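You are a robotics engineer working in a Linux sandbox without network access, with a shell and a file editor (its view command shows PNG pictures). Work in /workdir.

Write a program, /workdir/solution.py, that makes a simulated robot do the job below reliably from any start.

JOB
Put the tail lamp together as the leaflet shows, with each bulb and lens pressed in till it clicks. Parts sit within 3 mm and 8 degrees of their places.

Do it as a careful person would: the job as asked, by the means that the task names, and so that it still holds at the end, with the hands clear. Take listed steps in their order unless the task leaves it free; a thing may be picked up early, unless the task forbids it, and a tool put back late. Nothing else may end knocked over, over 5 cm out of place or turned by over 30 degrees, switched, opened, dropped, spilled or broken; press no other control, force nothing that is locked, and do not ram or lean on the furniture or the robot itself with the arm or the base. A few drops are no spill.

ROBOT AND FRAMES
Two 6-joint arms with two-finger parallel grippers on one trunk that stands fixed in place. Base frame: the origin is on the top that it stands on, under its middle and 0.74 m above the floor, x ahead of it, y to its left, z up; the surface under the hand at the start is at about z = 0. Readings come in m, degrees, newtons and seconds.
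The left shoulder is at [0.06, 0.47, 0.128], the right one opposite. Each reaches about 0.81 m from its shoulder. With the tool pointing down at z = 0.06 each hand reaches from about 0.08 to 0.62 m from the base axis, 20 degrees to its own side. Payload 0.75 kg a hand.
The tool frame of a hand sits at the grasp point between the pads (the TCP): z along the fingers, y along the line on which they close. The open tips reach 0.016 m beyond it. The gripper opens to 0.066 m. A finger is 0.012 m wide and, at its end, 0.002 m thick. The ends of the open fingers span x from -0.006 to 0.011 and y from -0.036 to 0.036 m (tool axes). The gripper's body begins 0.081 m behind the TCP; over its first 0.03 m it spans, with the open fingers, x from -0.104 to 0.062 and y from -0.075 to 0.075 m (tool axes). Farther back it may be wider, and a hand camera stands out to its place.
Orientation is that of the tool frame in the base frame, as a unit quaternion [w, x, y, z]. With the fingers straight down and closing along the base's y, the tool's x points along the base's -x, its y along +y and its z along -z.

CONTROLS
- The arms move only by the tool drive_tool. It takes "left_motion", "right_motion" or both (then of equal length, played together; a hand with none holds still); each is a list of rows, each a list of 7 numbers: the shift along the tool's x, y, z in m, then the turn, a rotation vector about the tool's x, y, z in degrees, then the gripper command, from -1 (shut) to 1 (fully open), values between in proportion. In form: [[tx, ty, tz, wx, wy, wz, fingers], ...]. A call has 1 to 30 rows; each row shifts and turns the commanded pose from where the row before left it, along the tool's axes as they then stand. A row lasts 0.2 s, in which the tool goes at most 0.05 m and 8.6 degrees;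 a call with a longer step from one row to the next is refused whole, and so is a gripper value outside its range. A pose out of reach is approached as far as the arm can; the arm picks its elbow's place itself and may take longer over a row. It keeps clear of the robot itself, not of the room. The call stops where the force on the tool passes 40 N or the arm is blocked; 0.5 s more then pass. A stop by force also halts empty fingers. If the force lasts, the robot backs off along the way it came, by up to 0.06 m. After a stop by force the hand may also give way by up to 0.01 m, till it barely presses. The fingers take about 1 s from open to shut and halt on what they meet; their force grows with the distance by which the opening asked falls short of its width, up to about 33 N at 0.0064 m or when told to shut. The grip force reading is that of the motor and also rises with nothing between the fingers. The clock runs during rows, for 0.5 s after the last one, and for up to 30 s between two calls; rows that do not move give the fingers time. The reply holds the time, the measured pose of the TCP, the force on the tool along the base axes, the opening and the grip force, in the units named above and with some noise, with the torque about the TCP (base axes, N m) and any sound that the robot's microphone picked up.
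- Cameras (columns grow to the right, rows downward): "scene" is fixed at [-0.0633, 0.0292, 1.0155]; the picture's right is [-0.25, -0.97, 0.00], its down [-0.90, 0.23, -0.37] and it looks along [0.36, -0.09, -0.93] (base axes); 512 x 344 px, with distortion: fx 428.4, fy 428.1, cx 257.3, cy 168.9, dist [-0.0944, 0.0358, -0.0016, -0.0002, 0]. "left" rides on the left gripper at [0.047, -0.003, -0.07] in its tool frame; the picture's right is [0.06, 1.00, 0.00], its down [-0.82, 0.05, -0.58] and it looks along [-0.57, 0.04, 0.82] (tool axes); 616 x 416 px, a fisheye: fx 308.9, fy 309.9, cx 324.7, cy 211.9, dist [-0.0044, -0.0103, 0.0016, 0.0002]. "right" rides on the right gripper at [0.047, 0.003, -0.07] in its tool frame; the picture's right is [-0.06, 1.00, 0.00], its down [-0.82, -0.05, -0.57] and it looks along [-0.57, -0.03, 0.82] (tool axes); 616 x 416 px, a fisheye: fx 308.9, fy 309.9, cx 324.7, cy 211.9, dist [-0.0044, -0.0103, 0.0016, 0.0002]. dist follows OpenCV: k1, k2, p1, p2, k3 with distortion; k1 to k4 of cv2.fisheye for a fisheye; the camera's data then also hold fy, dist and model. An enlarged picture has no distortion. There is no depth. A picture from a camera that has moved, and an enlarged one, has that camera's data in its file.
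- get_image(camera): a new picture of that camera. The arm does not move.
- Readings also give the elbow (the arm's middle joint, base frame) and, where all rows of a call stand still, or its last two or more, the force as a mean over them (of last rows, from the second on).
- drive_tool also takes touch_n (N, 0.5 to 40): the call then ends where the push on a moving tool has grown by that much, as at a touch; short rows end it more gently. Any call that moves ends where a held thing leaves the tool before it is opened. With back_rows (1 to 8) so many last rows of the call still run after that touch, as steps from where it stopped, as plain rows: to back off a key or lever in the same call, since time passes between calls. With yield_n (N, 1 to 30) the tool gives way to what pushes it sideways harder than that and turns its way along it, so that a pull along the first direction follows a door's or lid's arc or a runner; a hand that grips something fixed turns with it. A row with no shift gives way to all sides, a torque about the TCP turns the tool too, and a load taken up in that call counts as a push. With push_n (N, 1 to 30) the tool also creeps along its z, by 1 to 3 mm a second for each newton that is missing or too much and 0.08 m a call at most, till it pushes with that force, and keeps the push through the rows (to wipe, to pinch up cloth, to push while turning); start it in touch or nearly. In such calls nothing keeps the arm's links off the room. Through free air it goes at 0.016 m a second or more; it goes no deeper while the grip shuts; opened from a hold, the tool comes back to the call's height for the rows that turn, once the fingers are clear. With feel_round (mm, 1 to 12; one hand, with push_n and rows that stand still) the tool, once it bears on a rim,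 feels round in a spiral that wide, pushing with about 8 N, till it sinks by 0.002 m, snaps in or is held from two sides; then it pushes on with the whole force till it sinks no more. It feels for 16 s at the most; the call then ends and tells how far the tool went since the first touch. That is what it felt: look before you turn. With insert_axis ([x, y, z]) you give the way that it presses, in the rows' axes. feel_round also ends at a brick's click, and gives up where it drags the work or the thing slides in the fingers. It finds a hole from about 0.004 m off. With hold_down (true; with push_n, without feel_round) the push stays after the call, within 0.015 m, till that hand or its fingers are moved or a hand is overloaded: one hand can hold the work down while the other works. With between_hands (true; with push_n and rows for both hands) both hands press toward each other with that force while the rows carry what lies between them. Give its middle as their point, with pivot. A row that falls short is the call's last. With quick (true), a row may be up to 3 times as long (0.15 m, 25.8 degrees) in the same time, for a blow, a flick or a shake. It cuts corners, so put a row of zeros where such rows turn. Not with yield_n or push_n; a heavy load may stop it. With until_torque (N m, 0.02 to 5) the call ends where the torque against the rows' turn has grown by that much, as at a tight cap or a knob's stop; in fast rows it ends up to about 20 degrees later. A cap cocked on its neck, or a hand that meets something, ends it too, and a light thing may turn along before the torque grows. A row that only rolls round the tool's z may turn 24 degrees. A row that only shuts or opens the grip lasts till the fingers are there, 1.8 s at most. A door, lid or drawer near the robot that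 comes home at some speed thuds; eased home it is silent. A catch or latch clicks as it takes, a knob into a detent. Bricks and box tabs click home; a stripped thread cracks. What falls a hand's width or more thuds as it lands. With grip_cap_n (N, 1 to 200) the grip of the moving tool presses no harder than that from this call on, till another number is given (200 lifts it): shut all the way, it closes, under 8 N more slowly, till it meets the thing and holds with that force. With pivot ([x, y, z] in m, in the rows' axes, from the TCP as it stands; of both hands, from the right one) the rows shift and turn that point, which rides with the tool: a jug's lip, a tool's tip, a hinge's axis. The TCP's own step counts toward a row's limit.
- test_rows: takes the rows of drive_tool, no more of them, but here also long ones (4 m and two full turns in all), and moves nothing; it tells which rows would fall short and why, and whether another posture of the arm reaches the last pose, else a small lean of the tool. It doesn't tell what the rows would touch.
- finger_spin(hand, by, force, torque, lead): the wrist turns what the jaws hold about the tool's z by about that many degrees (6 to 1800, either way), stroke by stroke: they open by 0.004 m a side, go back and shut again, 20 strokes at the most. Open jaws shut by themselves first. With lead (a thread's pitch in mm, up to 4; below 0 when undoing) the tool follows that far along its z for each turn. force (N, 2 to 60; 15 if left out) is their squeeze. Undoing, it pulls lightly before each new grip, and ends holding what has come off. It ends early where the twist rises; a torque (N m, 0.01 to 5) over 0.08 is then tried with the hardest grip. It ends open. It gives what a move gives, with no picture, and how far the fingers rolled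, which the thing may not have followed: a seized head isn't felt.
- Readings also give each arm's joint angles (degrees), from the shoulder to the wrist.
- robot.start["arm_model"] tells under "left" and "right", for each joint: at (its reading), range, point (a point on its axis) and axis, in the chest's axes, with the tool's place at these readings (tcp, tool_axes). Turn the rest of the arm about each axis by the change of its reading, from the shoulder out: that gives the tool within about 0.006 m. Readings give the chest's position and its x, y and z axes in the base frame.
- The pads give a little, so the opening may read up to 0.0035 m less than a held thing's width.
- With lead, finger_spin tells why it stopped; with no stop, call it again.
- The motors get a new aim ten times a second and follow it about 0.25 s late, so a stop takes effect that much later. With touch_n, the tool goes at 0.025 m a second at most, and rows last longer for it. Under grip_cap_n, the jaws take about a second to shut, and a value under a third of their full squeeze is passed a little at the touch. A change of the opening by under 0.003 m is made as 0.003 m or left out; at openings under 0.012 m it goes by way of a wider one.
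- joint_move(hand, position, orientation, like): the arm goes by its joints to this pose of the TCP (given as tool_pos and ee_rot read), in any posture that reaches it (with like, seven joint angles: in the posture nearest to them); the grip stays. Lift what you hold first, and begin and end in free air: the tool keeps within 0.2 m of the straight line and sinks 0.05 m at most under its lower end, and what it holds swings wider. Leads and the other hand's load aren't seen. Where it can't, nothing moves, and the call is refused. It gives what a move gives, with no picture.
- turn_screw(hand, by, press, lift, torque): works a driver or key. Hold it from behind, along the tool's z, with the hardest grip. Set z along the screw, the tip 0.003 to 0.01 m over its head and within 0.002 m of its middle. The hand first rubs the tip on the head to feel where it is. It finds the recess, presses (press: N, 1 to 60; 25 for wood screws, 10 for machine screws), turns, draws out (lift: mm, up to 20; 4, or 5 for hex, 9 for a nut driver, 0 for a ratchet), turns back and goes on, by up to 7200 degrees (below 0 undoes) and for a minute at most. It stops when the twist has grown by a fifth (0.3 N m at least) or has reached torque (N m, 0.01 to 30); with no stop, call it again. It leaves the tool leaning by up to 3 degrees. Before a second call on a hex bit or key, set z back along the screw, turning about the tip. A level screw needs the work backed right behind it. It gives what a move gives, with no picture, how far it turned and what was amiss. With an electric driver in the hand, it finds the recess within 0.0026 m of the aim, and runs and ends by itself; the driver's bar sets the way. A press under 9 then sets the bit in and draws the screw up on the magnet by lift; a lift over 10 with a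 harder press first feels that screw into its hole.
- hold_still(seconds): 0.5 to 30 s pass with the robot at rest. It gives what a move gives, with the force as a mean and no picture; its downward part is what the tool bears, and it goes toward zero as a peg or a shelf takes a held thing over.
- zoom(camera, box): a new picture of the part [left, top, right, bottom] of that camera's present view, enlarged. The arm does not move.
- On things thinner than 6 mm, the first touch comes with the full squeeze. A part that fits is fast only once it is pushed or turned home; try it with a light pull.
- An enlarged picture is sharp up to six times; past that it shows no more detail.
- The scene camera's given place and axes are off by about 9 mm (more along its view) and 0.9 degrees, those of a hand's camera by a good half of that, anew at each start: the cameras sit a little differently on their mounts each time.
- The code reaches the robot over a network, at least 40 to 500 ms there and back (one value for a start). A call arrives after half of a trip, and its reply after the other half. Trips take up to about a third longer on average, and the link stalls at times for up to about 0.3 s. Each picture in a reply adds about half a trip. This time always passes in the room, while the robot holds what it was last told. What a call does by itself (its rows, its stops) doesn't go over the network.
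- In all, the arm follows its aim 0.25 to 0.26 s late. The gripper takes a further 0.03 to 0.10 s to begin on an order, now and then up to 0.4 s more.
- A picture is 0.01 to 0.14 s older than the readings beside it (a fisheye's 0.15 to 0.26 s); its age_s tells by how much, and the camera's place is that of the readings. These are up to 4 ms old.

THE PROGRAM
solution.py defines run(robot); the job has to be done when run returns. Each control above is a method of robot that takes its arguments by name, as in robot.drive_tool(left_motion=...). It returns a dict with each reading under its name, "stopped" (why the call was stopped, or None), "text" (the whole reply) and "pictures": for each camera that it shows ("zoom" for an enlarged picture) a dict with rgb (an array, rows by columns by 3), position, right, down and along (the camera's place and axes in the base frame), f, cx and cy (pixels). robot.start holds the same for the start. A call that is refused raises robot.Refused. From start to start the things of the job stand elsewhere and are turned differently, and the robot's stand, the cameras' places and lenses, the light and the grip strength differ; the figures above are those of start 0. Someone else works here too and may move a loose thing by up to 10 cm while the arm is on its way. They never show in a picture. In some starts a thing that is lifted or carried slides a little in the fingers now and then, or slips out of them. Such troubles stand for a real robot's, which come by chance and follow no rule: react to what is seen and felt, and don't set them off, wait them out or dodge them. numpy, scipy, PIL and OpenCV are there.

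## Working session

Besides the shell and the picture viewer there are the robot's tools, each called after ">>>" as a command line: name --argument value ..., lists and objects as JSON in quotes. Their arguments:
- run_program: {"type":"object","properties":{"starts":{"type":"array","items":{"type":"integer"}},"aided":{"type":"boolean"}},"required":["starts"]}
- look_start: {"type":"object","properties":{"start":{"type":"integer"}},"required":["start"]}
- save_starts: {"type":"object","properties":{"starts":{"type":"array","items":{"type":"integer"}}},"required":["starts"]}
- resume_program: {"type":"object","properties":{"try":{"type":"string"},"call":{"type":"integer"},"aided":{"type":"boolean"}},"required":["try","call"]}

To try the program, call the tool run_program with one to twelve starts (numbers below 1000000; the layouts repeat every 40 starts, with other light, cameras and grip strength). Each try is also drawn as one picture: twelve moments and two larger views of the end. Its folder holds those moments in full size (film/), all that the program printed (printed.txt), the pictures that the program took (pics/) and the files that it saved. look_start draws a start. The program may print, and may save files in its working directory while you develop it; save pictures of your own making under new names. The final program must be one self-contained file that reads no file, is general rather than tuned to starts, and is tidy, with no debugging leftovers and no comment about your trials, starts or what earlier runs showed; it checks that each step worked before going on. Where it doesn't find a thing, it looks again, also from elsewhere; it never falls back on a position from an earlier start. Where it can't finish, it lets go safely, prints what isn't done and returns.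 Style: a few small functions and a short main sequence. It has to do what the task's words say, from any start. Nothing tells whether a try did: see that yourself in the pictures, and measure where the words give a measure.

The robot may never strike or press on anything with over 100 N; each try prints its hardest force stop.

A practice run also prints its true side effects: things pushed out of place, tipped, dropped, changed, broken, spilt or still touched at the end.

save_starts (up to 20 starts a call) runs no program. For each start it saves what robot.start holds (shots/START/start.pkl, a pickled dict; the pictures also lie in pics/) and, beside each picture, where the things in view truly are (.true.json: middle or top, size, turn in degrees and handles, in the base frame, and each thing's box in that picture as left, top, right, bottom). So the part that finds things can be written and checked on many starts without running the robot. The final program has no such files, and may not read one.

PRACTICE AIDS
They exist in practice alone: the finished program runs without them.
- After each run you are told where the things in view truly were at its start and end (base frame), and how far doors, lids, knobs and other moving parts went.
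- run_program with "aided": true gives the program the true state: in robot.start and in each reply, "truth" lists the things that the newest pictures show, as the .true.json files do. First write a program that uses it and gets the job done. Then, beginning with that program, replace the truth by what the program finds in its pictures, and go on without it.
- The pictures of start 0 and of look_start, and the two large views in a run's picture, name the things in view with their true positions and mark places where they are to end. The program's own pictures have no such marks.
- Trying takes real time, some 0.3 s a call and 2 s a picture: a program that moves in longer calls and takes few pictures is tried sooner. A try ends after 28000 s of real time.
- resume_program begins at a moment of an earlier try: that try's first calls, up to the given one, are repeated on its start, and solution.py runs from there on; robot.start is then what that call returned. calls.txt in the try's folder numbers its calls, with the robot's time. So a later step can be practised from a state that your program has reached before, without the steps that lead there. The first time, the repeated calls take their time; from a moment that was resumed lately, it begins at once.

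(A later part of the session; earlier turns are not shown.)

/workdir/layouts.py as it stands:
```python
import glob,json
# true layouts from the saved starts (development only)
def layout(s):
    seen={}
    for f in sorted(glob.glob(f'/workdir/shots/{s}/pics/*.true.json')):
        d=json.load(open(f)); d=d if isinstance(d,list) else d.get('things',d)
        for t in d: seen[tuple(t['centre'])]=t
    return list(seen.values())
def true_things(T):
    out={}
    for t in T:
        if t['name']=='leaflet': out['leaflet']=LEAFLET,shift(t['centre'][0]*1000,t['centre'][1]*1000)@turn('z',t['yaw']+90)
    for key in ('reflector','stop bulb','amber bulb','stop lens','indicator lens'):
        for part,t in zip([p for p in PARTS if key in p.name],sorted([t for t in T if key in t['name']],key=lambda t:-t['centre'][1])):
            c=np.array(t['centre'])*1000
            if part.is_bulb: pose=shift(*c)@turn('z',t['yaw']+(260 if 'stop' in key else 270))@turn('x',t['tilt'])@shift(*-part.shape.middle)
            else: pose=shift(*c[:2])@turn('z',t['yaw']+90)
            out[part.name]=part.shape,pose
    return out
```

```bash
cd /workdir && ls && ls src runs | head -80 && wc -l src/*.py exp.py && cat build.sh
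```

```text
ba.py
build.sh
cal2.pkl
dev.py
devlib.py
exp.py
exp_reach.py
fix.pkl
hmodel.py
layouts.py
old
parts.pkl
pics
runs
sheet.py
shots
solution.py
src
start0
t10.py
t11.py
t12.py
t13.py
t14.py
t15.py
t16.py
t17.py
t18.py
t19.py
t8.py
t9.py
v
vis.py
runs:
002_start1
004_start0
005_start0
006_start0
007_start0
007_start40
007_start80
008_start0
008_start11
008_start18
008_start5
009_start0
009_start1
009_start10
009_start11
009_start2
009_start3
009_start4
009_start5
009_start6
009_start7
009_start8
009_start9
010_start0
010_start3
011_start0
011_start3
012_start0
012_start1
012_start3
012_start7
013_start27
014_start29
014_start6

src:
a_geom.py
b_vision.py
c_shapes.py
d_arm.py
e_bench.py
f_find.py
g_plan.py
h_work.py
z_log.py
   65 src/a_geom.py
  208 src/b_vision.py
   94 src/c_shapes.py
  130 src/d_arm.py
  112 src/e_bench.py
  128 src/f_find.py
  119 src/g_plan.py
   95 src/h_work.py
   31 src/z_log.py
   54 exp.py
 1036 total
cd /workdir; cat src/[a-y]_*.py src/z_log.py ${1:-exp.py} > solution.py; python3 -c "import ast;ast.parse(open('solution.py').read())"
```

```bash
cd /workdir && cat src/a_geom.py src/b_vision.py
```

```text
"""Puts the tail lamp together: reflector, stop bulb, amber bulbs, stop lens, indicator lenses.

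Lengths are in mm, angles in degrees, and poses are 4 x 4 matrices in the base frame.
"""
from collections import namedtuple
from functools import cache
from itertools import product

import cv2
import numpy as np
from numpy.linalg import inv, norm
from scipy.optimize import least_squares
from scipy.spatial import ConvexHull
from scipy.spatial.transform import Rotation


# ---------------------------------------------------------------- geometry

def frame(rot=np.eye(3), pos=(0, 0, 0)):
    pose = np.eye(4)
    pose[:3, :3], pose[:3, 3] = rot, pos
    return pose


def shift(x=0, y=0, z=0):
    pose = np.zeros((*np.broadcast(x, y, z).shape, 4, 4)) + np.eye(4)
    pose[..., 0, 3], pose[..., 1, 3], pose[..., 2, 3] = x, y, z
    return pose


def turn(axis, angle):
    i, j = {'x': (1, 2), 'y': (2, 0), 'z': (0, 1)}[axis]
    pose = np.zeros((*np.shape(angle), 4, 4)) + np.eye(4)
    pose[..., i, i] = pose[..., j, j] = np.cos(np.radians(angle))
    pose[..., j, i] = np.sin(np.radians(angle))
    pose[..., i, j] = -pose[..., j, i]
    return pose


def twist(v):
    """The pose given by a shift and a rotation vector."""
    return frame(Rotation.from_rotvec(v[3:], degrees=True).as_matrix(), v[:3])


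def untwist(pose):
    return np.r_[pose[:3, 3], Rotation.from_matrix(pose[:3, :3]).as_rotvec(degrees=True)]


def apply(pose, points):
    return np.asarray(points) @ pose[:3, :3].T + pose[:3, 3]


def unit(v):
    return v / (norm(v, axis=-1, keepdims=True) + 1e-12)


def heading(v):
    return np.degrees(np.arctan2(v[1], v[0]))


def angle(a, b):
    return np.degrees(np.arccos(np.clip(unit(np.array(a)) @ unit(np.array(b)), -1, 1)))


DOWN = turn('y', 180)


# ---------------------------------------------------------------- matching shapes to pictures

# Brightness and warmth (red less blue) of the materials that always look the same.
LOOKS = {'table': (0, 0), 'wood': (0, 1), 'wall': (-1, -0.2), 'floor': (0.5, 0), 'finger': (-2, 0), 'paper': (2, 0),
         'amber': (0, 3), 'red': (0, 3), 'glass': (1, -0.3)}


class Shape:
    """A union of convex solids, each given as a material and its corners, with points along their edges."""

    def __init__(self, solids, spacing=3):
        self.materials = np.array([material for material, _ in solids])
        self.corners = np.vstack([corners for _, corners in solids]).astype(float)
        self.planes, ends, shares, first = [], [], [], 0
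        for _, corners in solids:
            hull = ConvexHull(corners)
            self.planes.append(np.unique(hull.equations.round(5), axis=0))
            for face, side in np.argwhere(hull.neighbors > np.arange(hull.nsimplex)[:, None]):
                if hull.equations[face, :3] @ hull.equations[hull.neighbors[face, side], :3] < 0.999:
                    a, b = np.delete(hull.simplices[face], side) + first
                    count = max(1, round(norm(self.corners[a] - self.corners[b]) / spacing))
                    ends += [(a, b)] * count
                    shares += list((np.arange(count) + 0.5) / count)
            first += len(corners)
        self.ends, self.shares = np.array(ends), np.array(shares)[:, None]
        start, end = self.corners[self.ends.T]
        self.points, self.tangents = start + (end - start) * self.shares, unit(end - start)
        self.middle = (self.corners.min(0) + self.corners.max(0)) / 2
        self.radius = norm(self.corners - self.middle, axis=1).max()


def cast(bodies, eye, rays):
    """The distance and the material that each ray meets first; bodies are pairs of a shape and a pose."""
    depth, material = np.full(len(rays), np.inf), np.full(len(rays), 'table', 'U12')
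    for shape, pose in bodies:
        origin, local = apply(inv(pose), eye), (rays @ pose[:3, :3]).T
        for planes, name in zip(shape.planes, shape.materials):
            slope = planes[:, :3] @ local + 1e-12
            reach = -(planes @ np.r_[origin, 1])[:, None] / slope
            near, far = np.where(slope < 0, reach, -np.inf).max(0), np.where(slope < 0, np.inf, reach).min(0)
            hit = (near < far) & (far > 0) & (near < depth)
            depth[hit], material[hit] = near[hit], name
    return depth, material


def given_pose(picture):
    u, _, vt = np.linalg.svd(np.array([picture['right'], picture['down'], picture['along']]).T)
    return frame(u @ vt, np.array(picture['position']) * 1000)


class View:
    """A picture, the pose of its camera, and the bodies of the arms as they stood."""

    def __init__(self, picture, pose, arms=()):
        self.pose, self.arms, self.rgb = pose, arms, np.asarray(picture['rgb'], np.float32)
        self.focal = np.array([picture['f'], picture.get('fy', picture['f'])])
        self.centre = np.array([picture['cx'], picture['cy']]) - 0.5
        self.fisheye, self.dist = picture.get('model') == 'fisheye', picture.get('dist', np.zeros(5))
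        self.size = np.array(self.rgb.shape[1::-1])

    @property
    def eye(self):
        return self.pose[:3, 3]

    def project(self, points):
        local = apply(inv(self.pose), points)
        flat, depth = local[..., :2], local[..., 2:]
        if self.fisheye:
            angle = np.arctan2(norm(flat, axis=-1, keepdims=True), depth)
            flat = unit(flat) * angle * np.polyval([*self.dist[::-1], 1], angle ** 2)
        else:
            k1, k2, p1, p2, k3 = self.dist
            flat = flat / np.maximum(depth, 0.01)
            square = np.minimum((flat ** 2).sum(-1, keepdims=True), 2)
            flat = flat * (np.polyval([k3, k2, k1, 1], square) + 2 * flat @ [[p2], [p1]]) + square * [p2, p1]
        return flat * self.focal + self.centre

    def shows(self, points):
        pixels = self.project(points)
        return ((pixels > 3) & (pixels < self.size - 4)).all(-1) & (unit(points - self.eye) @ self.pose[:3, 2] > 0.5)

    def scale(self, point):
        """Pixels to the mm at a point."""
        return norm(self.project(point + self.pose[:3, 0]) - self.project(point))

    def tones(self, pixels, blur):
        """Brightness, warmth and a level to measure contrast by, at these pixels."""
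        rgb = cv2.GaussianBlur(128 * (self.rgb / 128) ** 1.5, (0, 0), blur)
        rgb = cv2.remap(rgb, pixels.astype(np.float32), None, cv2.INTER_CUBIC, borderMode=cv2.BORDER_REPLICATE)
        grey = rgb.mean(-1)
        return np.stack([grey, 2 * (rgb[..., 0] - rgb[..., 2])], -1), grey + 25


def outline(view, shape, pose, others=()):
    """The edge points that show between two materials: indices, sideways directions and the change of look."""
    points = apply(pose, shape.points)
    index = np.flatnonzero(view.shows(points))
    sight = points[index] - view.eye
    depth = norm(sight, axis=1)
    side = unit(np.cross(sight, shape.tangents[index] @ pose[:3, :3].T))
    (near_a, a), (near_b, b) = (cast([(shape, pose), *others], view.eye, unit(sight + side * s)) for s in (0.1, -0.1))
    keep = (a != b) & (np.minimum(near_a, near_b) > depth - 1.5)
    look_a, look_b = (np.array([LOOKS.get(m, (np.nan, np.nan)) for m in names[keep]]).reshape(-1, 2) for names in (a, b))
    return index[keep], side[keep], np.nan_to_num(unit(look_a - look_b))


def shares(normals):
    """Weights that add up to 1 and make the edges of each direction count alike."""
    normals = unit(normals)
    return (normals @ inv(normals.T @ normals + np.eye(2)) * normals).sum(1) / 2


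Match = namedtuple('Match', 'index goal normal weight')


def match(view, shape, pose, others, reach):
    """Looks for the picture's edge within reach of each outline point; normals are scaled to give mm."""
    index, side, change = outline(view, shape, pose, [*view.arms, *others])
    if not len(index):
        return Match(index, side[:, :2], side[:, :2], np.zeros(0))
    points, scale = apply(pose, shape.points[index]), view.scale(apply(pose, shape.middle))
    pixels = view.project(points)
    normal = unit(view.project(points + shape.tangents[index] @ pose[:3, :3].T * 0.1) - pixels)[:, ::-1] * (1, -1)
    normal *= np.sign(((view.project(points + side) - pixels) * normal).sum(1))[:, None]
    reach = max(2, reach * scale)
    blur = max(0.7, reach / 6)
    steps = np.arange(-14, 15) * reach / 12
    tones, level = view.tones(pixels[:, None] + normal[:, None] * steps[:, None], blur)
    slope = np.gradient(tones, steps, axis=1) / level.mean(1)[:, None, None] * np.hypot(blur, 1) * 2.5
    edge = np.where(change.any(1)[:, None], (slope * change[:, None]).sum(2), norm(slope, axis=2))
    before, here, after = edge[:, :-2], edge[:, 1:-1], edge[:, 2:]
    peaks = np.where((here >= before) & (here > after) & (here > 0.03), here, 0)
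    best = np.arange(len(index)), (np.sqrt(peaks) * np.exp(-0.5 * (steps[1:-1] / reach) ** 2)).argmax(1)
    fine = 0.5 * (before - after)[best] / np.minimum((before - 2 * here + after)[best], -1e-9)
    offset = steps[1:-1][best[1]] + fine.clip(-1, 1) * reach / 12
    return Match(index, pixels + normal * offset[:, None], normal / scale, np.minimum(peaks[best] / 0.15, 1))


Fit = namedtuple('Fit', 'pose quality')


def fit(views, shape, pose, slack, others=(), reaches=(4, 2.5, 1.5, 1, 0.7), axes=None, play=0.7):
    """Moves a shape till its outline lies on the pictures' edges; quality is the share of the outline that does.

    Slack is how far it may be expected to shift along and turn about the given axes,
    and play how far the other cameras may be off against the first.
    """
    axes = shift(*apply(pose, shape.middle)) if axes is None else axes

    def poses(v):
        moved = axes @ twist(v[:6] * slack) @ inv(axes) @ pose
        return [moved] + [shift(*view.pose[:3, :2] @ off * play) @ moved for view, off in zip(views[1:], v[6:].reshape(-1, 2))]

    def misfits(v):
        return np.concatenate([((view.project(apply(seen, shape.points[m.index])) - m.goal) * m.normal).sum(1)
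                               for view, seen, m in zip(views, poses(v), matches)])

    v = np.zeros(4 + 2 * len(views))
    for reach in reaches:
        matches = [match(view, shape, seen, others, reach) for view, seen in zip(views, poses(v))]
        weight = np.concatenate([m.weight * min(1, 60 / (1 + len(m.index))) for m in matches])
        if len(weight) < 12:
            return Fit(pose, 0)
        for _ in range(3):
            error = misfits(v)
            slope = np.array([misfits(v + e) - error for e in np.eye(len(v)) * 1e-5]) * 1e5
            pull = slope * weight / (1 + (error / (0.4 * reach)) ** 2) ** 2 / (0.4 * reach) ** 2
            v -= np.linalg.solve(pull @ slope.T + np.eye(len(v)), pull @ error + v)
    share = np.concatenate([shares(m.normal) * m.weight for m in matches]) / len(views)
    return Fit(poses(v)[0], float(share @ (abs(misfits(v)) < 0.4 * reach)))


def search(view, shape, poses, span, cell):
    """Slides each of the poses over the table by up to span; gives the best places as Fits, the best first."""
    middle = apply(poses[0], shape.middle)
    inner, outer = round(span / cell), round(2 * shape.radius / cell)
    axis = np.arange(-inner - outer, inner + outer + 1) * cell
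    ground = middle + np.stack(np.broadcast_arrays(axis[:, None], axis, 0), -1)
    tones, level = view.tones(view.project(ground), max(0.7, 0.8 * cell * view.scale(middle)))
    slope = np.stack(np.gradient(tones, axis=(0, 1)), -1) * (3 * view.shows(ground) / level)[..., None, None].astype('f')

    @cache
    def response(angle, *change):
        across, along = (slope @ turn('z', angle)[:2, k].astype('f') for k in (0, 1))
        edge = across @ np.float32(change) if any(change) else norm(across, axis=2)
        return np.clip((edge - 0.7 * norm(along, axis=2)) / 0.25, -0.4, 1)

    def flattened(points):
        return (view.eye + (points - view.eye) * (middle[2] - view.eye[2]) / (points - view.eye)[:, 2:] - middle)[:, :2]

    scores = np.zeros((len(poses), 2 * inner + 1, 2 * inner + 1), 'f')
    for score, pose in zip(scores, poses):
        index, side, change = outline(view, shape, pose)
        points = apply(pose, shape.points[index])
        spots = flattened(points)
        normal = (flattened(points + shape.tangents[index] @ pose[:3, :3].T) - spots)[:, ::-1] * (1, -1)
        normal *= np.sign(((flattened(points + side) - spots) * normal).sum(1))[:, None]
        picks = np.searchsorted(np.cumsum(shares(normal)), (np.arange(100) + 0.5) / 100)
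        for k, count in zip(*np.unique(picks[picks < len(index)], return_counts=True)):
            i, j = np.clip(np.round(spots[k] / cell).astype(int) + outer, 0, 2 * outer)
            window = response(round(heading(normal[k]) / 15) * 15, *change[k].round(1))
            score += window[i:i + len(score), j:j + len(score)] * (count / 100)
    top = scores.max(0)
    peaks = np.argwhere(top == cv2.dilate(top, np.ones((9, 9))))
    found = [Fit(shift(*(p - inner) * cell) @ poses[scores[:, p[0], p[1]].argmax()], top[p[0], p[1]]) for p in peaks]
    return sorted(found, key=lambda f: -f.quality)[:8]
```

```bash
cd /workdir && cat src/c_shapes.py src/d_arm.py
```

```text
# ---------------------------------------------------------------- the things

def ring(half_x, half_y, z, cut=0, x=0, y=0):
    """The corners of a level rectangle, cut off by so much."""
    return [(x + i * a, y + j * b, z) for i in (-1, 1) for j in (-1, 1) for a, b in ((half_x - cut, half_y), (half_x, half_y - cut))]


def block(half_x, half_y, low, high, cut=0, x=0, y=0):
    return ring(half_x, half_y, low, cut, x, y) + ring(half_x, half_y, high, cut, x, y)


def housing_shape():
    solids = [('wood', block(49.9, 140, 0.8, 10)), ('wall', block(32, 119.1, 15.6, 19.3)), ('floor', block(26, 113.1, 19, 20.85))]
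    for s in (-1, 1):
        section = (30.9, 19), (30.9, 32.4), (28, 32.4), (26, 26.4), (26, 19)
        solids.append(('wall', [(s * x, y, z) for x, z in section for y in (-118, 118)]))
        for section in (((118, 19), (118, 32.4), (115.1, 32.4), (113.1, 26.4), (113.1, 19)),
                        ((63.05, 19), (63.05, 26.4), (61.05, 32.4), (56.05, 32.4), (54.05, 26.4), (54.05, 19))):
            solids.append(('wall', [(x, s * y, z) for y, z in section for x in (-30, 30)]))
    for half_x, half_y, y in ((5.5, 11, 0), (5.05, 8.5, SIDE_SOCKET), (5.05, 8.5, -SIDE_SOCKET)):
        solids += [('socket', block(half_x, half_y, 20.85, 31.3, y=y)), ('socket top', block(half_x, half_y, 31.3, 31.4, y=y))]
    return Shape(solids, 4)


def bulb_shape(glass, profile, base, half_thick, half_wide):
    """A bulb that stands on the tip of its wedge; the profile gives the glass's radius by height."""
    around = np.radians(np.arange(0, 360, 20))
    return Shape([(glass, [(r * np.cos(a), r * np.sin(a), z) for z, r in profile for a in around]),
                  (base, ring(half_thick - 0.5, half_wide - 0.7, 0) + block(half_thick, half_wide, 1.6, 12.5))], 1.2)


def lens_shape(colour, half_y, height):
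    return Shape([(colour, block(25.7, half_y - 3.3, 0, 8, 4)),
                  (colour, ring(29, half_y, 7, 5.5) + ring(27.7, half_y - 1.3, height - 1.7, 3.4) + ring(26.7, half_y - 2.3, height, 2.9))])


def fingers(gap):
    """Each finger tapers to its tip, and its inner face leans inward."""
    return [('finger', [(x, s * (gap / 2 + y), TIP) for x in (-2.9, 7.1) for y in (0, 1.7)]
             + [(x, s * (gap / 2 + y), -62) for x in (-31.2, 22.3) for y in (8, 37)]) for s in (-1, 1)]


@cache
def hand_shape(gap):
    """The fingers as they are, and the rest of the hand with some room to spare."""
    body = block(46, 79, -115, -77, x=8), block(39, 30, -139, -84, x=-69), block(22, 24, -115, -80, x=46), block(39, 39, -225, -111)
    return Shape(fingers(gap) + [('arm', corners) for corners in body], 10)


SIDE_SOCKET, TIP, WIDEST = 88.05, 16, 66
HOUSING = housing_shape()
RACK = Shape([('wood', block(27.5, 80, 0, 8))] + [('rack', block(9, half, 8, 21, y=y)) for y, half in ((-50, 11), (0, 14), (50, 11))], 4)
LEAFLET = Shape([('paper', ring(96, 210, 0) + ring(1, 210, 265, x=38))], 10)
REFLECTOR = Shape([('chrome', ring(11, 17, 0) + block(21.6, 48.1, 19.2, 25.9, 5)), ('rim', block(21.6, 48.1, 25.9, 26, 5)),
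                   ('bowl', block(19.45, 45.95, 26, 26.02, 3.8))])
STOP_BULB = bulb_shape('glass', ((12.1, 8.15), (24.1, 13.1), (34, 13), (41, 10.35), (45.8, 3.5)), 'wedge', 2.55, 7.9)
AMBER_BULB = bulb_shape('amber', ((12, 4.75), (19.6, 7.6), (31.1, 7.45), (34.9, 6.05), (37.7, 2.3)), 'amber', 1.35, 4.75)
STOP_LENS, INDICATOR_LENS = lens_shape('red', 57, 45.7), lens_shape('amber', 28, 39)

FOREARM = Shape([('arm', block(30, 45, -25, 300))], 25)
SHOULDER_TOP = Shape([('arm', block(50, 60, 250, 310, x=30))], 60)
ROOM = Shape([('table', block(900, 900, -200, 0)), ('room', block(900, 200, 0, 900, y=-812)), ('room', block(200, 900, 0, 900, x=900)),
              ('arm', block(30, 30, 0, 900, 17)), ('arm', block(50, 50, 0, 60, 29))]
             + [('arm', corners) for y in (-470, 470) for corners in (block(106, 106, 0, 25, 62, 60, y), block(80, 80, 0, 165, 47, 60, y))], 900)


class Part(namedtuple('Part', 'name shape tint period width grip bites squeeze y seat rest entry')):
    """A part: its colour, after how many degrees of yaw it looks the same, how it is held, and where it goes.

    It is held across its width at the height grip, with the fingertips one of bites beyond. Its foot enters
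    the housing at the height entry, slides in freely down to rest, and is home at seat.
    """

    @property
    def is_bulb(self):
        return 'bulb' in self.name

    def resting(self, roll=0):
        """Its pose on the table at the origin."""
        if not self.is_bulb:
            return np.eye(4)
        return shift(z=self.width / 2) @ turn('x', 90) @ turn('z', roll) @ shift(*-self.shape.middle)


GREY, AMBER, RED = (0, 0), (0.28, 0.24), (0.55, 0)
PARTS = [Part('reflector', REFLECTOR, GREY, 180, 43, 22, (6, 4), 20, 0, 20.85, 20.85, 31.4),
         Part('stop bulb', STOP_BULB, GREY, 360, 26, 29, (8, 6, 4), 20, 0, 21.4, 25, 31.4),
         Part('left amber bulb', AMBER_BULB, AMBER, 360, 15, 25.5, (5.5, 4.2, 3), 20, SIDE_SOCKET, 21.4, 25, 31.4),
         Part('right amber bulb', AMBER_BULB, AMBER, 360, 15, 25.5, (5.5, 4.2, 3), 20, -SIDE_SOCKET, 21.4, 25, 31.4),
         Part('stop lens', STOP_LENS, RED, 180, 57, 30, (8, 4), 30, 0, 25.4, 28, 32.4),
         Part('left indicator lens', INDICATOR_LENS, AMBER, 90, 57, 25, (8, 4), 30, SIDE_SOCKET, 25.4, 28, 32.4),
         Part('right indicator lens', INDICATOR_LENS, AMBER, 90, 57, 25, (8, 4), 30, -SIDE_SOCKET, 25.4, 28, 32.4)]


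# ---------------------------------------------------------------- the arms

LOW, HIGH = np.array([(-40, -70, 20, -165, 15, -171), (76.2, 67, 165, 165, 122, 171)])    # joint range in use
FRICTION = np.array([0.28, 0.4, 0.41, 0.15, 0.1, 0.28])      # how far a moving joint trails its aim
SAG = np.array([0, 1.64, 2.3, 0, 0, 0]) / 1000               # how far a joint hangs, by its lever
GIVE = np.array([1.33, 0.216, 0.252, 5.7, 1.55, 5.7]) / 1000   # how far a joint gives way, by its torque
PARK = np.array([5, -15, 90, 0, 90, 0])


class Trouble(Exception):
    """A step did not go as meant."""


class Arm:
    """One arm. Its true joint angles q are the read ones plus zero; mount is the camera's pose on the tool."""

    def __init__(self, robot, name):
        self.robot, self.name, self.side = robot, name, 1 if name == 'left' else -1
        self.zero, self.aim, self.adrift, self.opening, self.load = np.zeros(6), None, True, WIDEST, None
        self.note(robot.start)
        self.mount = self.given_mount = inv(self.tool) @ given_pose(robot.start['pictures'][name])

    @property
    def q(self):
        return self.read + self.zero

    @property
    def tool(self):
        return self.fk(self.q)

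    def links(self, q):
        upper = shift(60, 470 * self.side, 128) @ turn('z', -self.side * q[0]) @ turn('y', q[1])
        fore = upper @ shift(60, 0, 300) @ turn('y', q[2])
        wrist = fore @ shift(z=300) @ turn('z', -self.side * q[3]) @ turn('y', q[4])
        return upper, fore, wrist, wrist @ turn('z', -self.side * q[5]) @ shift(z=199.7)

    def fk(self, q):
        return self.links(q)[3]

    def ik(self, tool):
        """The joint angles for a tool pose, or for an array of them."""
        x, y, z = np.moveaxis((tool @ (0, 0, -199.7, 1))[..., :3] - (60, 470 * self.side, 128), -1, 0)
        upper = np.hypot(60, 300)
        bend = np.arccos(np.clip((x * x + y * y + z * z - upper ** 2 - 300 ** 2) / (600 * upper), -1, 1))
        pitch = np.arctan2(np.hypot(x, y), z) - np.arctan2(300 * np.sin(bend), upper + 300 * np.cos(bend))
        swing, pitch, bend, crank = heading((x, y)), np.degrees(pitch), np.degrees(bend), heading((300, 60))
        rest = np.moveaxis(turn('y', -pitch - bend) @ turn('z', -swing) @ tool, (-2, -1), (0, 1))
        roll, tip, spin = heading(rest[:, 2]), heading((rest[2, 2], np.hypot(*rest[:2, 2]))), heading((-rest[2, 0], rest[2, 1]))
        return np.stack([-self.side * swing, pitch - crank, bend + crank, -self.side * roll, tip, -self.side * spin], -1)

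    def reaches(self, q):
        return ((LOW < q - self.zero) & (q - self.zero < HIGH)).all()

    def levers(self, q):
        """Each joint's torque (N mm) for a force of 1 N that the tool exerts downward."""
        upper, fore, wrist, tool = self.links(q)
        axes = [(0, 0, 1), upper[:3, 1], fore[:3, 1], -self.side * fore[:3, 2], wrist[:3, 1], -self.side * tool[:3, 2]]
        return -np.cross(axes, [(tool - link)[:3, 3] for link in (upper, upper, fore, wrist, wrist, wrist)])[:, 2]

    def bodies(self, q, gap=None):
        upper, fore, _, tool = self.links(q)
        return [(hand_shape(round(self.gap if gap is None else gap)), tool), (FOREARM, fore), (SHOULDER_TOP, upper)]

    def note(self, reply):
        w, *xyz = reply[self.name + '_ee_rot']
        self.read = self.ik(frame(Rotation.from_quat([*xyz, w]).as_matrix(), np.array(reply[self.name + '_tool_pos']) * 1000))
        self.gap, self.reply = reply[self.name + '_finger_gap'] * 1000, reply

    def anchor(self):
        """Commands the present pose outright, so that the aim, from which all rows count, is known."""
        self.aim = self.read - SAG * self.levers(self.read)
        pose = self.fk(self.aim)
        *xyz, w = Rotation.from_matrix(pose[:3, :3]).as_quat().tolist()
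        self.note(self.robot.joint_move(hand=self.name, position=(pose[:3, 3] / 1000).tolist(), orientation=[w, *xyz],
                                        like=np.insert(self.aim, 2, 0).tolist()))
        self.adrift = False

    def steps(self, start, end):
        """The rows, in mm, that turn all joints evenly from start to end."""
        count = 1
        while True:
            poses = [self.fk(q) for q in np.linspace(start, end, count + 1)]
            steps = np.array([untwist(inv(a) @ b) for a, b in zip(poses, poses[1:])])
            excess = max(norm(steps[:, :3], axis=1).max() / 45, norm(steps[:, 3:], axis=1).max() / 8.4)
            if excess <= 1:
                return list(steps)
            count = int(count * excess) + 1

    def send(self, aims, **options):
        """Leads the arm's aim through these read joint angles; gives all that the robot told."""
        steps = [step for pair in zip([self.aim, *aims], aims) for step in self.steps(*pair)]
        rows = [[*(step[:3] / 1000).tolist(), *step[3:].tolist(), 2 * self.opening / WIDEST - 1] for step in steps]
        self.aim, told = aims[-1], ''
        for first in range(0, len(rows), 30):
            self.note(self.robot.drive_tool(**{self.name + '_motion': rows[first:first + 30]}, **options))
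            told += self.reply['text']
            if self.reply['stopped'] or 'out of reach' in told:
                self.aim, self.adrift = self.read, True
                raise Trouble(self.reply['stopped'] or 'a pose was out of reach')
        return told

    def follow(self, path, push=0):
        """Moves through these joint angles, making up for sag and friction, and comes to rest, pushing down by so many N."""
        aims, last, drag = [], self.q, np.zeros(6)
        for q in path:
            drag, last = np.clip(drag + (q - last) / 0.1, -1, 1), q
            aims.append(q - self.zero + (GIVE * push - SAG) * self.levers(q) + FRICTION * drag)
        return self.send(aims + [aims[-1], aims[-1] - FRICTION * drag])

    def line(self, start, end, step=10):
        """Joint angles along the straight way between two tool poses."""
        way = untwist(inv(start) @ end)
        count = int(max(norm(way[:3]), 3 * norm(way[3:])) / step) + 1
        return [self.ik(start @ twist(way * k / count)) for k in range(1, count + 1)]

    def glide(self, tool, step=10):
        return self.follow(self.line(self.tool, tool, step))

    def settle(self, tool, tolerance=0.8):
        """Goes straight to a pose, and corrects what is left till the fingertips are within tolerance."""
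        for _ in range(4):
            self.glide(tool)
            if norm(apply(self.tool, (0, 0, TIP)) - apply(tool, (0, 0, TIP))) < tolerance:
                break

    def grip(self, opening, **options):
        self.opening = min(opening, WIDEST)
        return self.send([self.aim], **options)
```

```bash
cd /workdir && cat src/e_bench.py src/f_find.py
```

```text
# ---------------------------------------------------------------- the bench: what is where, and ways round it

def clearance(bodies, obstacles, least=30):
    """How near the bodies come to the obstacles, if nearer than least."""
    points = np.vstack([apply(pose, np.vstack([shape.corners, shape.points])) for shape, pose in bodies])
    for shape, pose in obstacles:
        near = apply(inv(pose), points[norm(points - apply(pose, shape.middle), axis=1) < shape.radius + least])
        for planes in shape.planes if len(near) else ():
            least = (planes[:, :3] @ near.T + planes[:, 3:]).max(0).min(initial=least)
    return least


class Bench:
    def __init__(self, robot):
        self.robot, self.arms = robot, [Arm(robot, 'left'), Arm(robot, 'right')]
        self.scene = View(robot.start['pictures']['scene'], given_pose(robot.start['pictures']['scene']))
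        self.things = {}                                     # name: (shape, pose)
        self.random = np.random.default_rng(0)

    @property
    def housing(self):
        return self.things['housing'][1]

    def pose(self, part):
        return self.bodies_by_name()[part.name][1]

    def middle(self, part):
        return apply(self.pose(part), part.shape.middle)

    def put(self, part, pose):
        self.things[part.name] = part.shape, pose

    def seats(self, part, height):
        """The two poses in which a part fits its place, with its foot at this height."""
        return self.housing @ shift(0, part.y, height) @ turn('z', (0, 180))

    def other(self, arm):
        return self.arms[arm is self.arms[0]]

    def bodies_by_name(self):
        return self.things | {arm.load.part.name: (arm.load.part.shape, arm.tool @ arm.load.pose) for arm in self.arms if arm.load}

    def bodies(self, *but):
        """All things, held or not, but for those named."""
        return [body for name, body in self.bodies_by_name().items() if name not in but]

    def look(self, arm, point, radius):
        """An enlarged view of what lies within radius of a point, by an arm's camera or, with no arm, the scene's."""
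        name = arm.name if arm else 'scene'
        whole = View(self.robot.start['pictures'][name], arm.tool @ arm.mount) if arm else self.scene
        half = np.clip(radius * whole.scale(point), 35, whole.size.min() / 2)
        middle = np.clip(whole.project(point), half, whole.size - half)
        picture = self.robot.zoom(camera=name, box=np.r_[middle - half, middle + half].round().astype(int).tolist())['pictures']['zoom']
        if arm:
            arm.read = arm.ik(given_pose(picture) @ inv(arm.given_mount))
        return View(picture, arm.tool @ arm.mount if arm else whole.pose, [body for a in self.arms for body in a.bodies(a.q)])

    def obstacles(self, arm):
        other = self.other(arm)
        return [(ROOM, np.eye(4)), *other.bodies(other.q), *self.bodies(arm.load and arm.load.part.name)]

    def room_for(self, arm, path):
        """The least clearance of an arm and its load along a path; -1 if that is out of reach."""
        if not all(arm.reaches(q) for q in path):
            return -1
        bodies = [body for q in path for body in arm.bodies(q)]
        bodies += [(arm.load.part.shape, arm.fk(q) @ arm.load.pose) for q in path if arm.load]
        return clearance(bodies, self.obstacles(arm))

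    def travel(self, arm, goal):
        """Takes the arm through free air to these joint angles, by way of another posture if need be."""
        if arm.adrift:
            arm.anchor()

        def room(path):
            poses = [arm.fk(q) for q in path]
            low = min(apply(tool, (0, 0, TIP))[2] for tool in poses) - min(60, arm.tool[2, 3] - 22, arm.fk(goal)[2, 3] - 22)
            return self.room_for(arm, path) if low > 0 else -1

        def leg(start, end):
            return list(np.linspace(start, end, int(abs(end - start)[:5].sum() / 3 + abs(end - start)[5] / 8) + 2)[1:])

        margin = min(12, room([goal]) - 2, max(2, self.room_for(arm, [arm.q]) - 2))
        for attempt in range(250):
            spread = min(1, attempt / 60) * np.array([25, 20, 25, 30, 30, 80])
            via = arm.q + (goal - arm.q) * self.random.uniform(0, 1, 6) + self.random.normal(0, spread) - spread * [0, 0.4, 0.4, 0, 0, 0]
            stops = [via, via, goal] if attempt else [goal]
            if room(stops[:1]) > margin and room(leg(arm.q, stops[0])) > margin and room(leg(stops[0], goal)) > margin:
                return arm.follow(stops)
        raise Trouble('found no free way')

    def park(self, arm):
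        if abs(arm.q - PARK).max() > 5:
            self.travel(arm, PARK)

    def vantage(self, arm, point, distance, cost, spare=45):
        """Moves the arm's camera to a free view of a point: the one whose line of sight and posture cost least."""
        sight = unit(apply(arm.mount, (0, -27, 100)) - arm.mount[:3, 3])
        choices = []
        for yaw, lean, side in product(range(0, 360, 15), range(-60, 61, 10), (-20, 0, 20)):
            tool = turn('z', yaw) @ turn('x', side) @ turn('y', lean) @ DOWN
            way = tool[:3, :3] @ sight
            q = arm.ik(shift(*point - apply(tool, arm.mount[:3, 3] + sight * distance)) @ tool)
            if arm.reaches(q) and way[2] < -0.3:
                choices.append((cost(way, q) + abs(side) / 4 + abs(q - arm.q).max() / 20, q, way))
        for _, q, way in sorted(choices, key=lambda choice: choice[0])[:300]:
            hidden = cast(self.obstacles(arm), point - way * distance, way[None])[0] < distance - spare
            if not hidden and arm.fk(q)[2, 3] > 80 and self.room_for(arm, [q]) > 16:
                return self.travel(arm, q)
        raise Trouble('found no free view')


# ---------------------------------------------------------------- finding things

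LEVEL = np.array([10, 10, 1, 0.4, 0.4, 6])                   # the slack of a thing that stands on the table
LOOSE = np.array([15, 15, 15, 3, 3, 5])                      # the same, seen by a camera whose pose is in doubt


def turned(pose, yaws):
    return [shift(*pose[:3, 3]) @ turn('z', yaw) @ frame(pose[:3, :3]) for yaw in yaws]


def levelled(pose):
    return shift(*pose[:2, 3]) @ turn('z', heading(pose[:, 0]))


def best_fit(views, shape, guesses, slack, others=(), **options):
    return max((fit(views, shape, guess, slack, others, **options) for guess in guesses), key=lambda f: f.quality)


def find_fixture(view, shape, guess, span, yaws, slack, cell, others=()):
    best = search(view, shape, turned(guess, yaws), span, cell)[0]
    return Fit(fit([view], shape, best.pose, slack, others, np.array([3, 1.8, 1, 0.6, 0.4]) * cell).pose, best.quality)


def calibrate_mount(bench, arm):
    """Finds where the camera really sits by looking at the open fingers."""
    view, shape = bench.look(arm, apply(arm.tool, (0, 0, 10)), 46), Shape(fingers(WIDEST), 1.5)
    view.pose, view.arms, camera = arm.given_mount, (), arm.given_mount
    guesses = [camera @ shift(x, 0, z) @ inv(camera) for x in (-3, 3) for z in (-12, 0, 12)]
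    found = best_fit([view], shape, guesses, np.array([3, 3, 8, 0.3, 0.3, 0.3]), reaches=(8, 4, 2, 1, 0.5), axes=camera)
    arm.mount = inv(found.pose) @ camera
    log('mount', arm.name, found.quality, untwist(inv(camera) @ arm.mount))


def calibrate_joints(bench, sightings, mounts):
    """Finds the joints' zeros and the housing's pose that agree best with how the hands' cameras saw the housing."""
    def errors(x):
        housing = shift(*x[24:26]) @ turn('z', x[26])
        misses = [untwist(inv(housing) @ arm.fk(read + x[k:k + 6]) @ twist(x[k + 6:k + 12]) @ mounts[k // 12] @ seen)
                  / (0.5, 0.5, 0.5, 0.2, 0.2, 0.2) for arm, read, seen in sightings for k in [12 * bench.arms.index(arm)]]
        return np.r_[np.ravel(misses), x[:24] / np.tile([2] * 6 + [0.4] * 6, 2)]

    x = least_squares(errors, np.r_[np.zeros(24), bench.housing[:2, 3], heading(bench.housing[:, 0])], loss='soft_l1').x
    for arm, mount, own in zip(bench.arms, mounts, x[:24].reshape(2, 12)):
        arm.zero, arm.mount = own[:6], twist(own[6:]) @ mount
    bench.things['housing'] = HOUSING, shift(*x[24:26]) @ turn('z', x[26])
    log('calibrated', x, np.sqrt((errors(x)[:-24].reshape(-1, 6) ** 2).mean(0)))


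def calibrate(bench):
    """Each hand looks at the housing from several sides."""
    sightings, mounts = [], [arm.mount for arm in bench.arms]
    for arm in bench.arms:
        for yaw, lean, y, distance in ((0, 0, 40, 260), (-90, -25, 40, 200), (90, -30, 20, 220), (180, 25, 60, 190), (-90, 40, -30, 190)):
            point, wanted = apply(bench.housing, (0, y * arm.side, 25)), turn('z', yaw * arm.side) @ turn('y', lean) @ DOWN
            bench.vantage(arm, point, distance, lambda way, q: norm(untwist(inv(wanted) @ arm.fk(q))[3:]))
            view = bench.look(arm, point, 130)
            found = find_fixture(view, HOUSING, bench.housing, 60, range(-9, 10, 3), LOOSE, 2.5)
            log('housing', arm.name, found.quality, untwist(inv(bench.housing) @ found.pose), view=view, pose=found.pose)
            if found.quality > 0.5:
                sightings.append((arm, arm.read, inv(view.pose) @ found.pose))
                calibrate_joints(bench, sightings, mounts)
        bench.park(arm)


def trued(bench, view):
    """The view, with its camera's pose corrected by where it shows the housing."""
    found = fit([view], HOUSING, bench.housing, np.array([1.5, 1.5, 1.5, 0.4, 0.4, 0.4]), bench.bodies('housing'),
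                reaches=(3, 2, 1.2, 0.8, 0.5), axes=shift(*apply(view.pose, (0, 0, 80))))
    log('trued', found.quality, untwist(inv(bench.housing) @ found.pose), view=view, pose=found.pose)
    if found.quality > 0.3:
        view.pose = bench.housing @ inv(found.pose) @ view.pose
    return view


def ribs_run_across(view, pose):
    """Whether the ribs on an indicator lens run along the x of this pose."""
    top = np.moveaxis(np.mgrid[-20:20:1, -20:20:1, 39:40], 0, -1)[:, :, 0]
    tones = view.tones(view.project(apply(pose, top)), 0.5 * view.scale(pose[:3, 3]))[0]
    return abs(np.diff(tones.mean(0), 2, axis=0)).sum() > abs(np.diff(tones.mean(1), 2, axis=0)).sum()


def spot(bench, view, part, point, span):
    """The places within span of a point where the view shows a part like this one, the likeliest first."""
    poses = [shift(*point[:2]) @ turn('z', yaw) @ part.resting() for yaw in range(0, part.period, part.period // 24)]
    places = []
    for pose, quality in search(view, part.shape, poses, span, 1.3 if part.is_bulb else 2):
        middle = apply(pose, part.shape.middle)
        inside = middle + (apply(pose, part.shape.points) - middle) * 0.5
        rgb = view.rgb[tuple(np.clip(view.project(inside), 0, view.size - 1).astype(int).T[::-1])] + 5
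        tint = np.median(-np.diff(rgb) / rgb.sum(1, keepdims=True), 0)
        others = [body for name, body in bench.things.items() if name not in (part.name, 'housing', 'rack')]
        if np.isinf(cast(others, view.eye, unit(middle - view.eye)[None])[0][0]):
            places.append(Fit(pose, quality * (1 - 0.5 * min(1, (norm(tint - part.tint) / 0.35) ** 2))))
    return sorted(places, key=lambda f: -f.quality)


def examine(bench, part):
    """Finds how a part lies by a hand's camera; gives the views that show it."""
    for _ in range(2):
        point = bench.middle(part)
        arm = bench.arms[int(point[1] < 0)]
        bench.park(bench.other(arm))
        bench.vantage(arm, point, 200, lambda way, q: angle(way, (0, 0, -1)))
        wide = bench.look(arm, point, 160)
        places = spot(bench, wide, part, point, 120)
        log('spot', part.name, [(round(float(f.quality), 2), round(norm(apply(f.pose, part.shape.middle) - point))) for f in places[:3]], view=wide)
        if not places or places[0].quality < 0.5:
            raise Trouble('did not see the ' + part.name)
        bench.put(part, places[0].pose)
        if norm(bench.middle(part) - point) < 40:
            break
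    point, pose, others = bench.middle(part), places[0].pose, bench.bodies(part.name)
    views = [bench.look(arm, point, part.shape.radius + 15)]
    if part.is_bulb:
        aside = unit(point - views[0].eye)
        bench.vantage(arm, point, 150, lambda way, q: abs(angle(way, aside) - 40) + 30 * abs(way @ pose[:3, 2]), 16)
        views.append(bench.look(arm, point, part.shape.radius + 20))
        guesses = [shift(*aside / aside[2] * rise) @ pose @ turn('z', roll) for roll in range(0, 180, 30) for rise in (0, 10)]
        found = best_fit(views, part.shape, guesses, np.array([5, 5, 5, 15, 15, 8]), bench.bodies(part.name), reaches=(4, 2.5, 1.5, 1, 0.6, 0.4))
    else:
        found = fit(views, part.shape, pose, LEVEL, others)
        if part.period == 90 and not ribs_run_across(views[0], found.pose):
            found = fit(views, part.shape, found.pose @ turn('z', 90), LEVEL, others)
    bench.put(part, found.pose)
    log('examined', part.name, found.quality, apply(found.pose, part.shape.middle), found.pose[2, :3], views=views, pose=found.pose)
    return views
```

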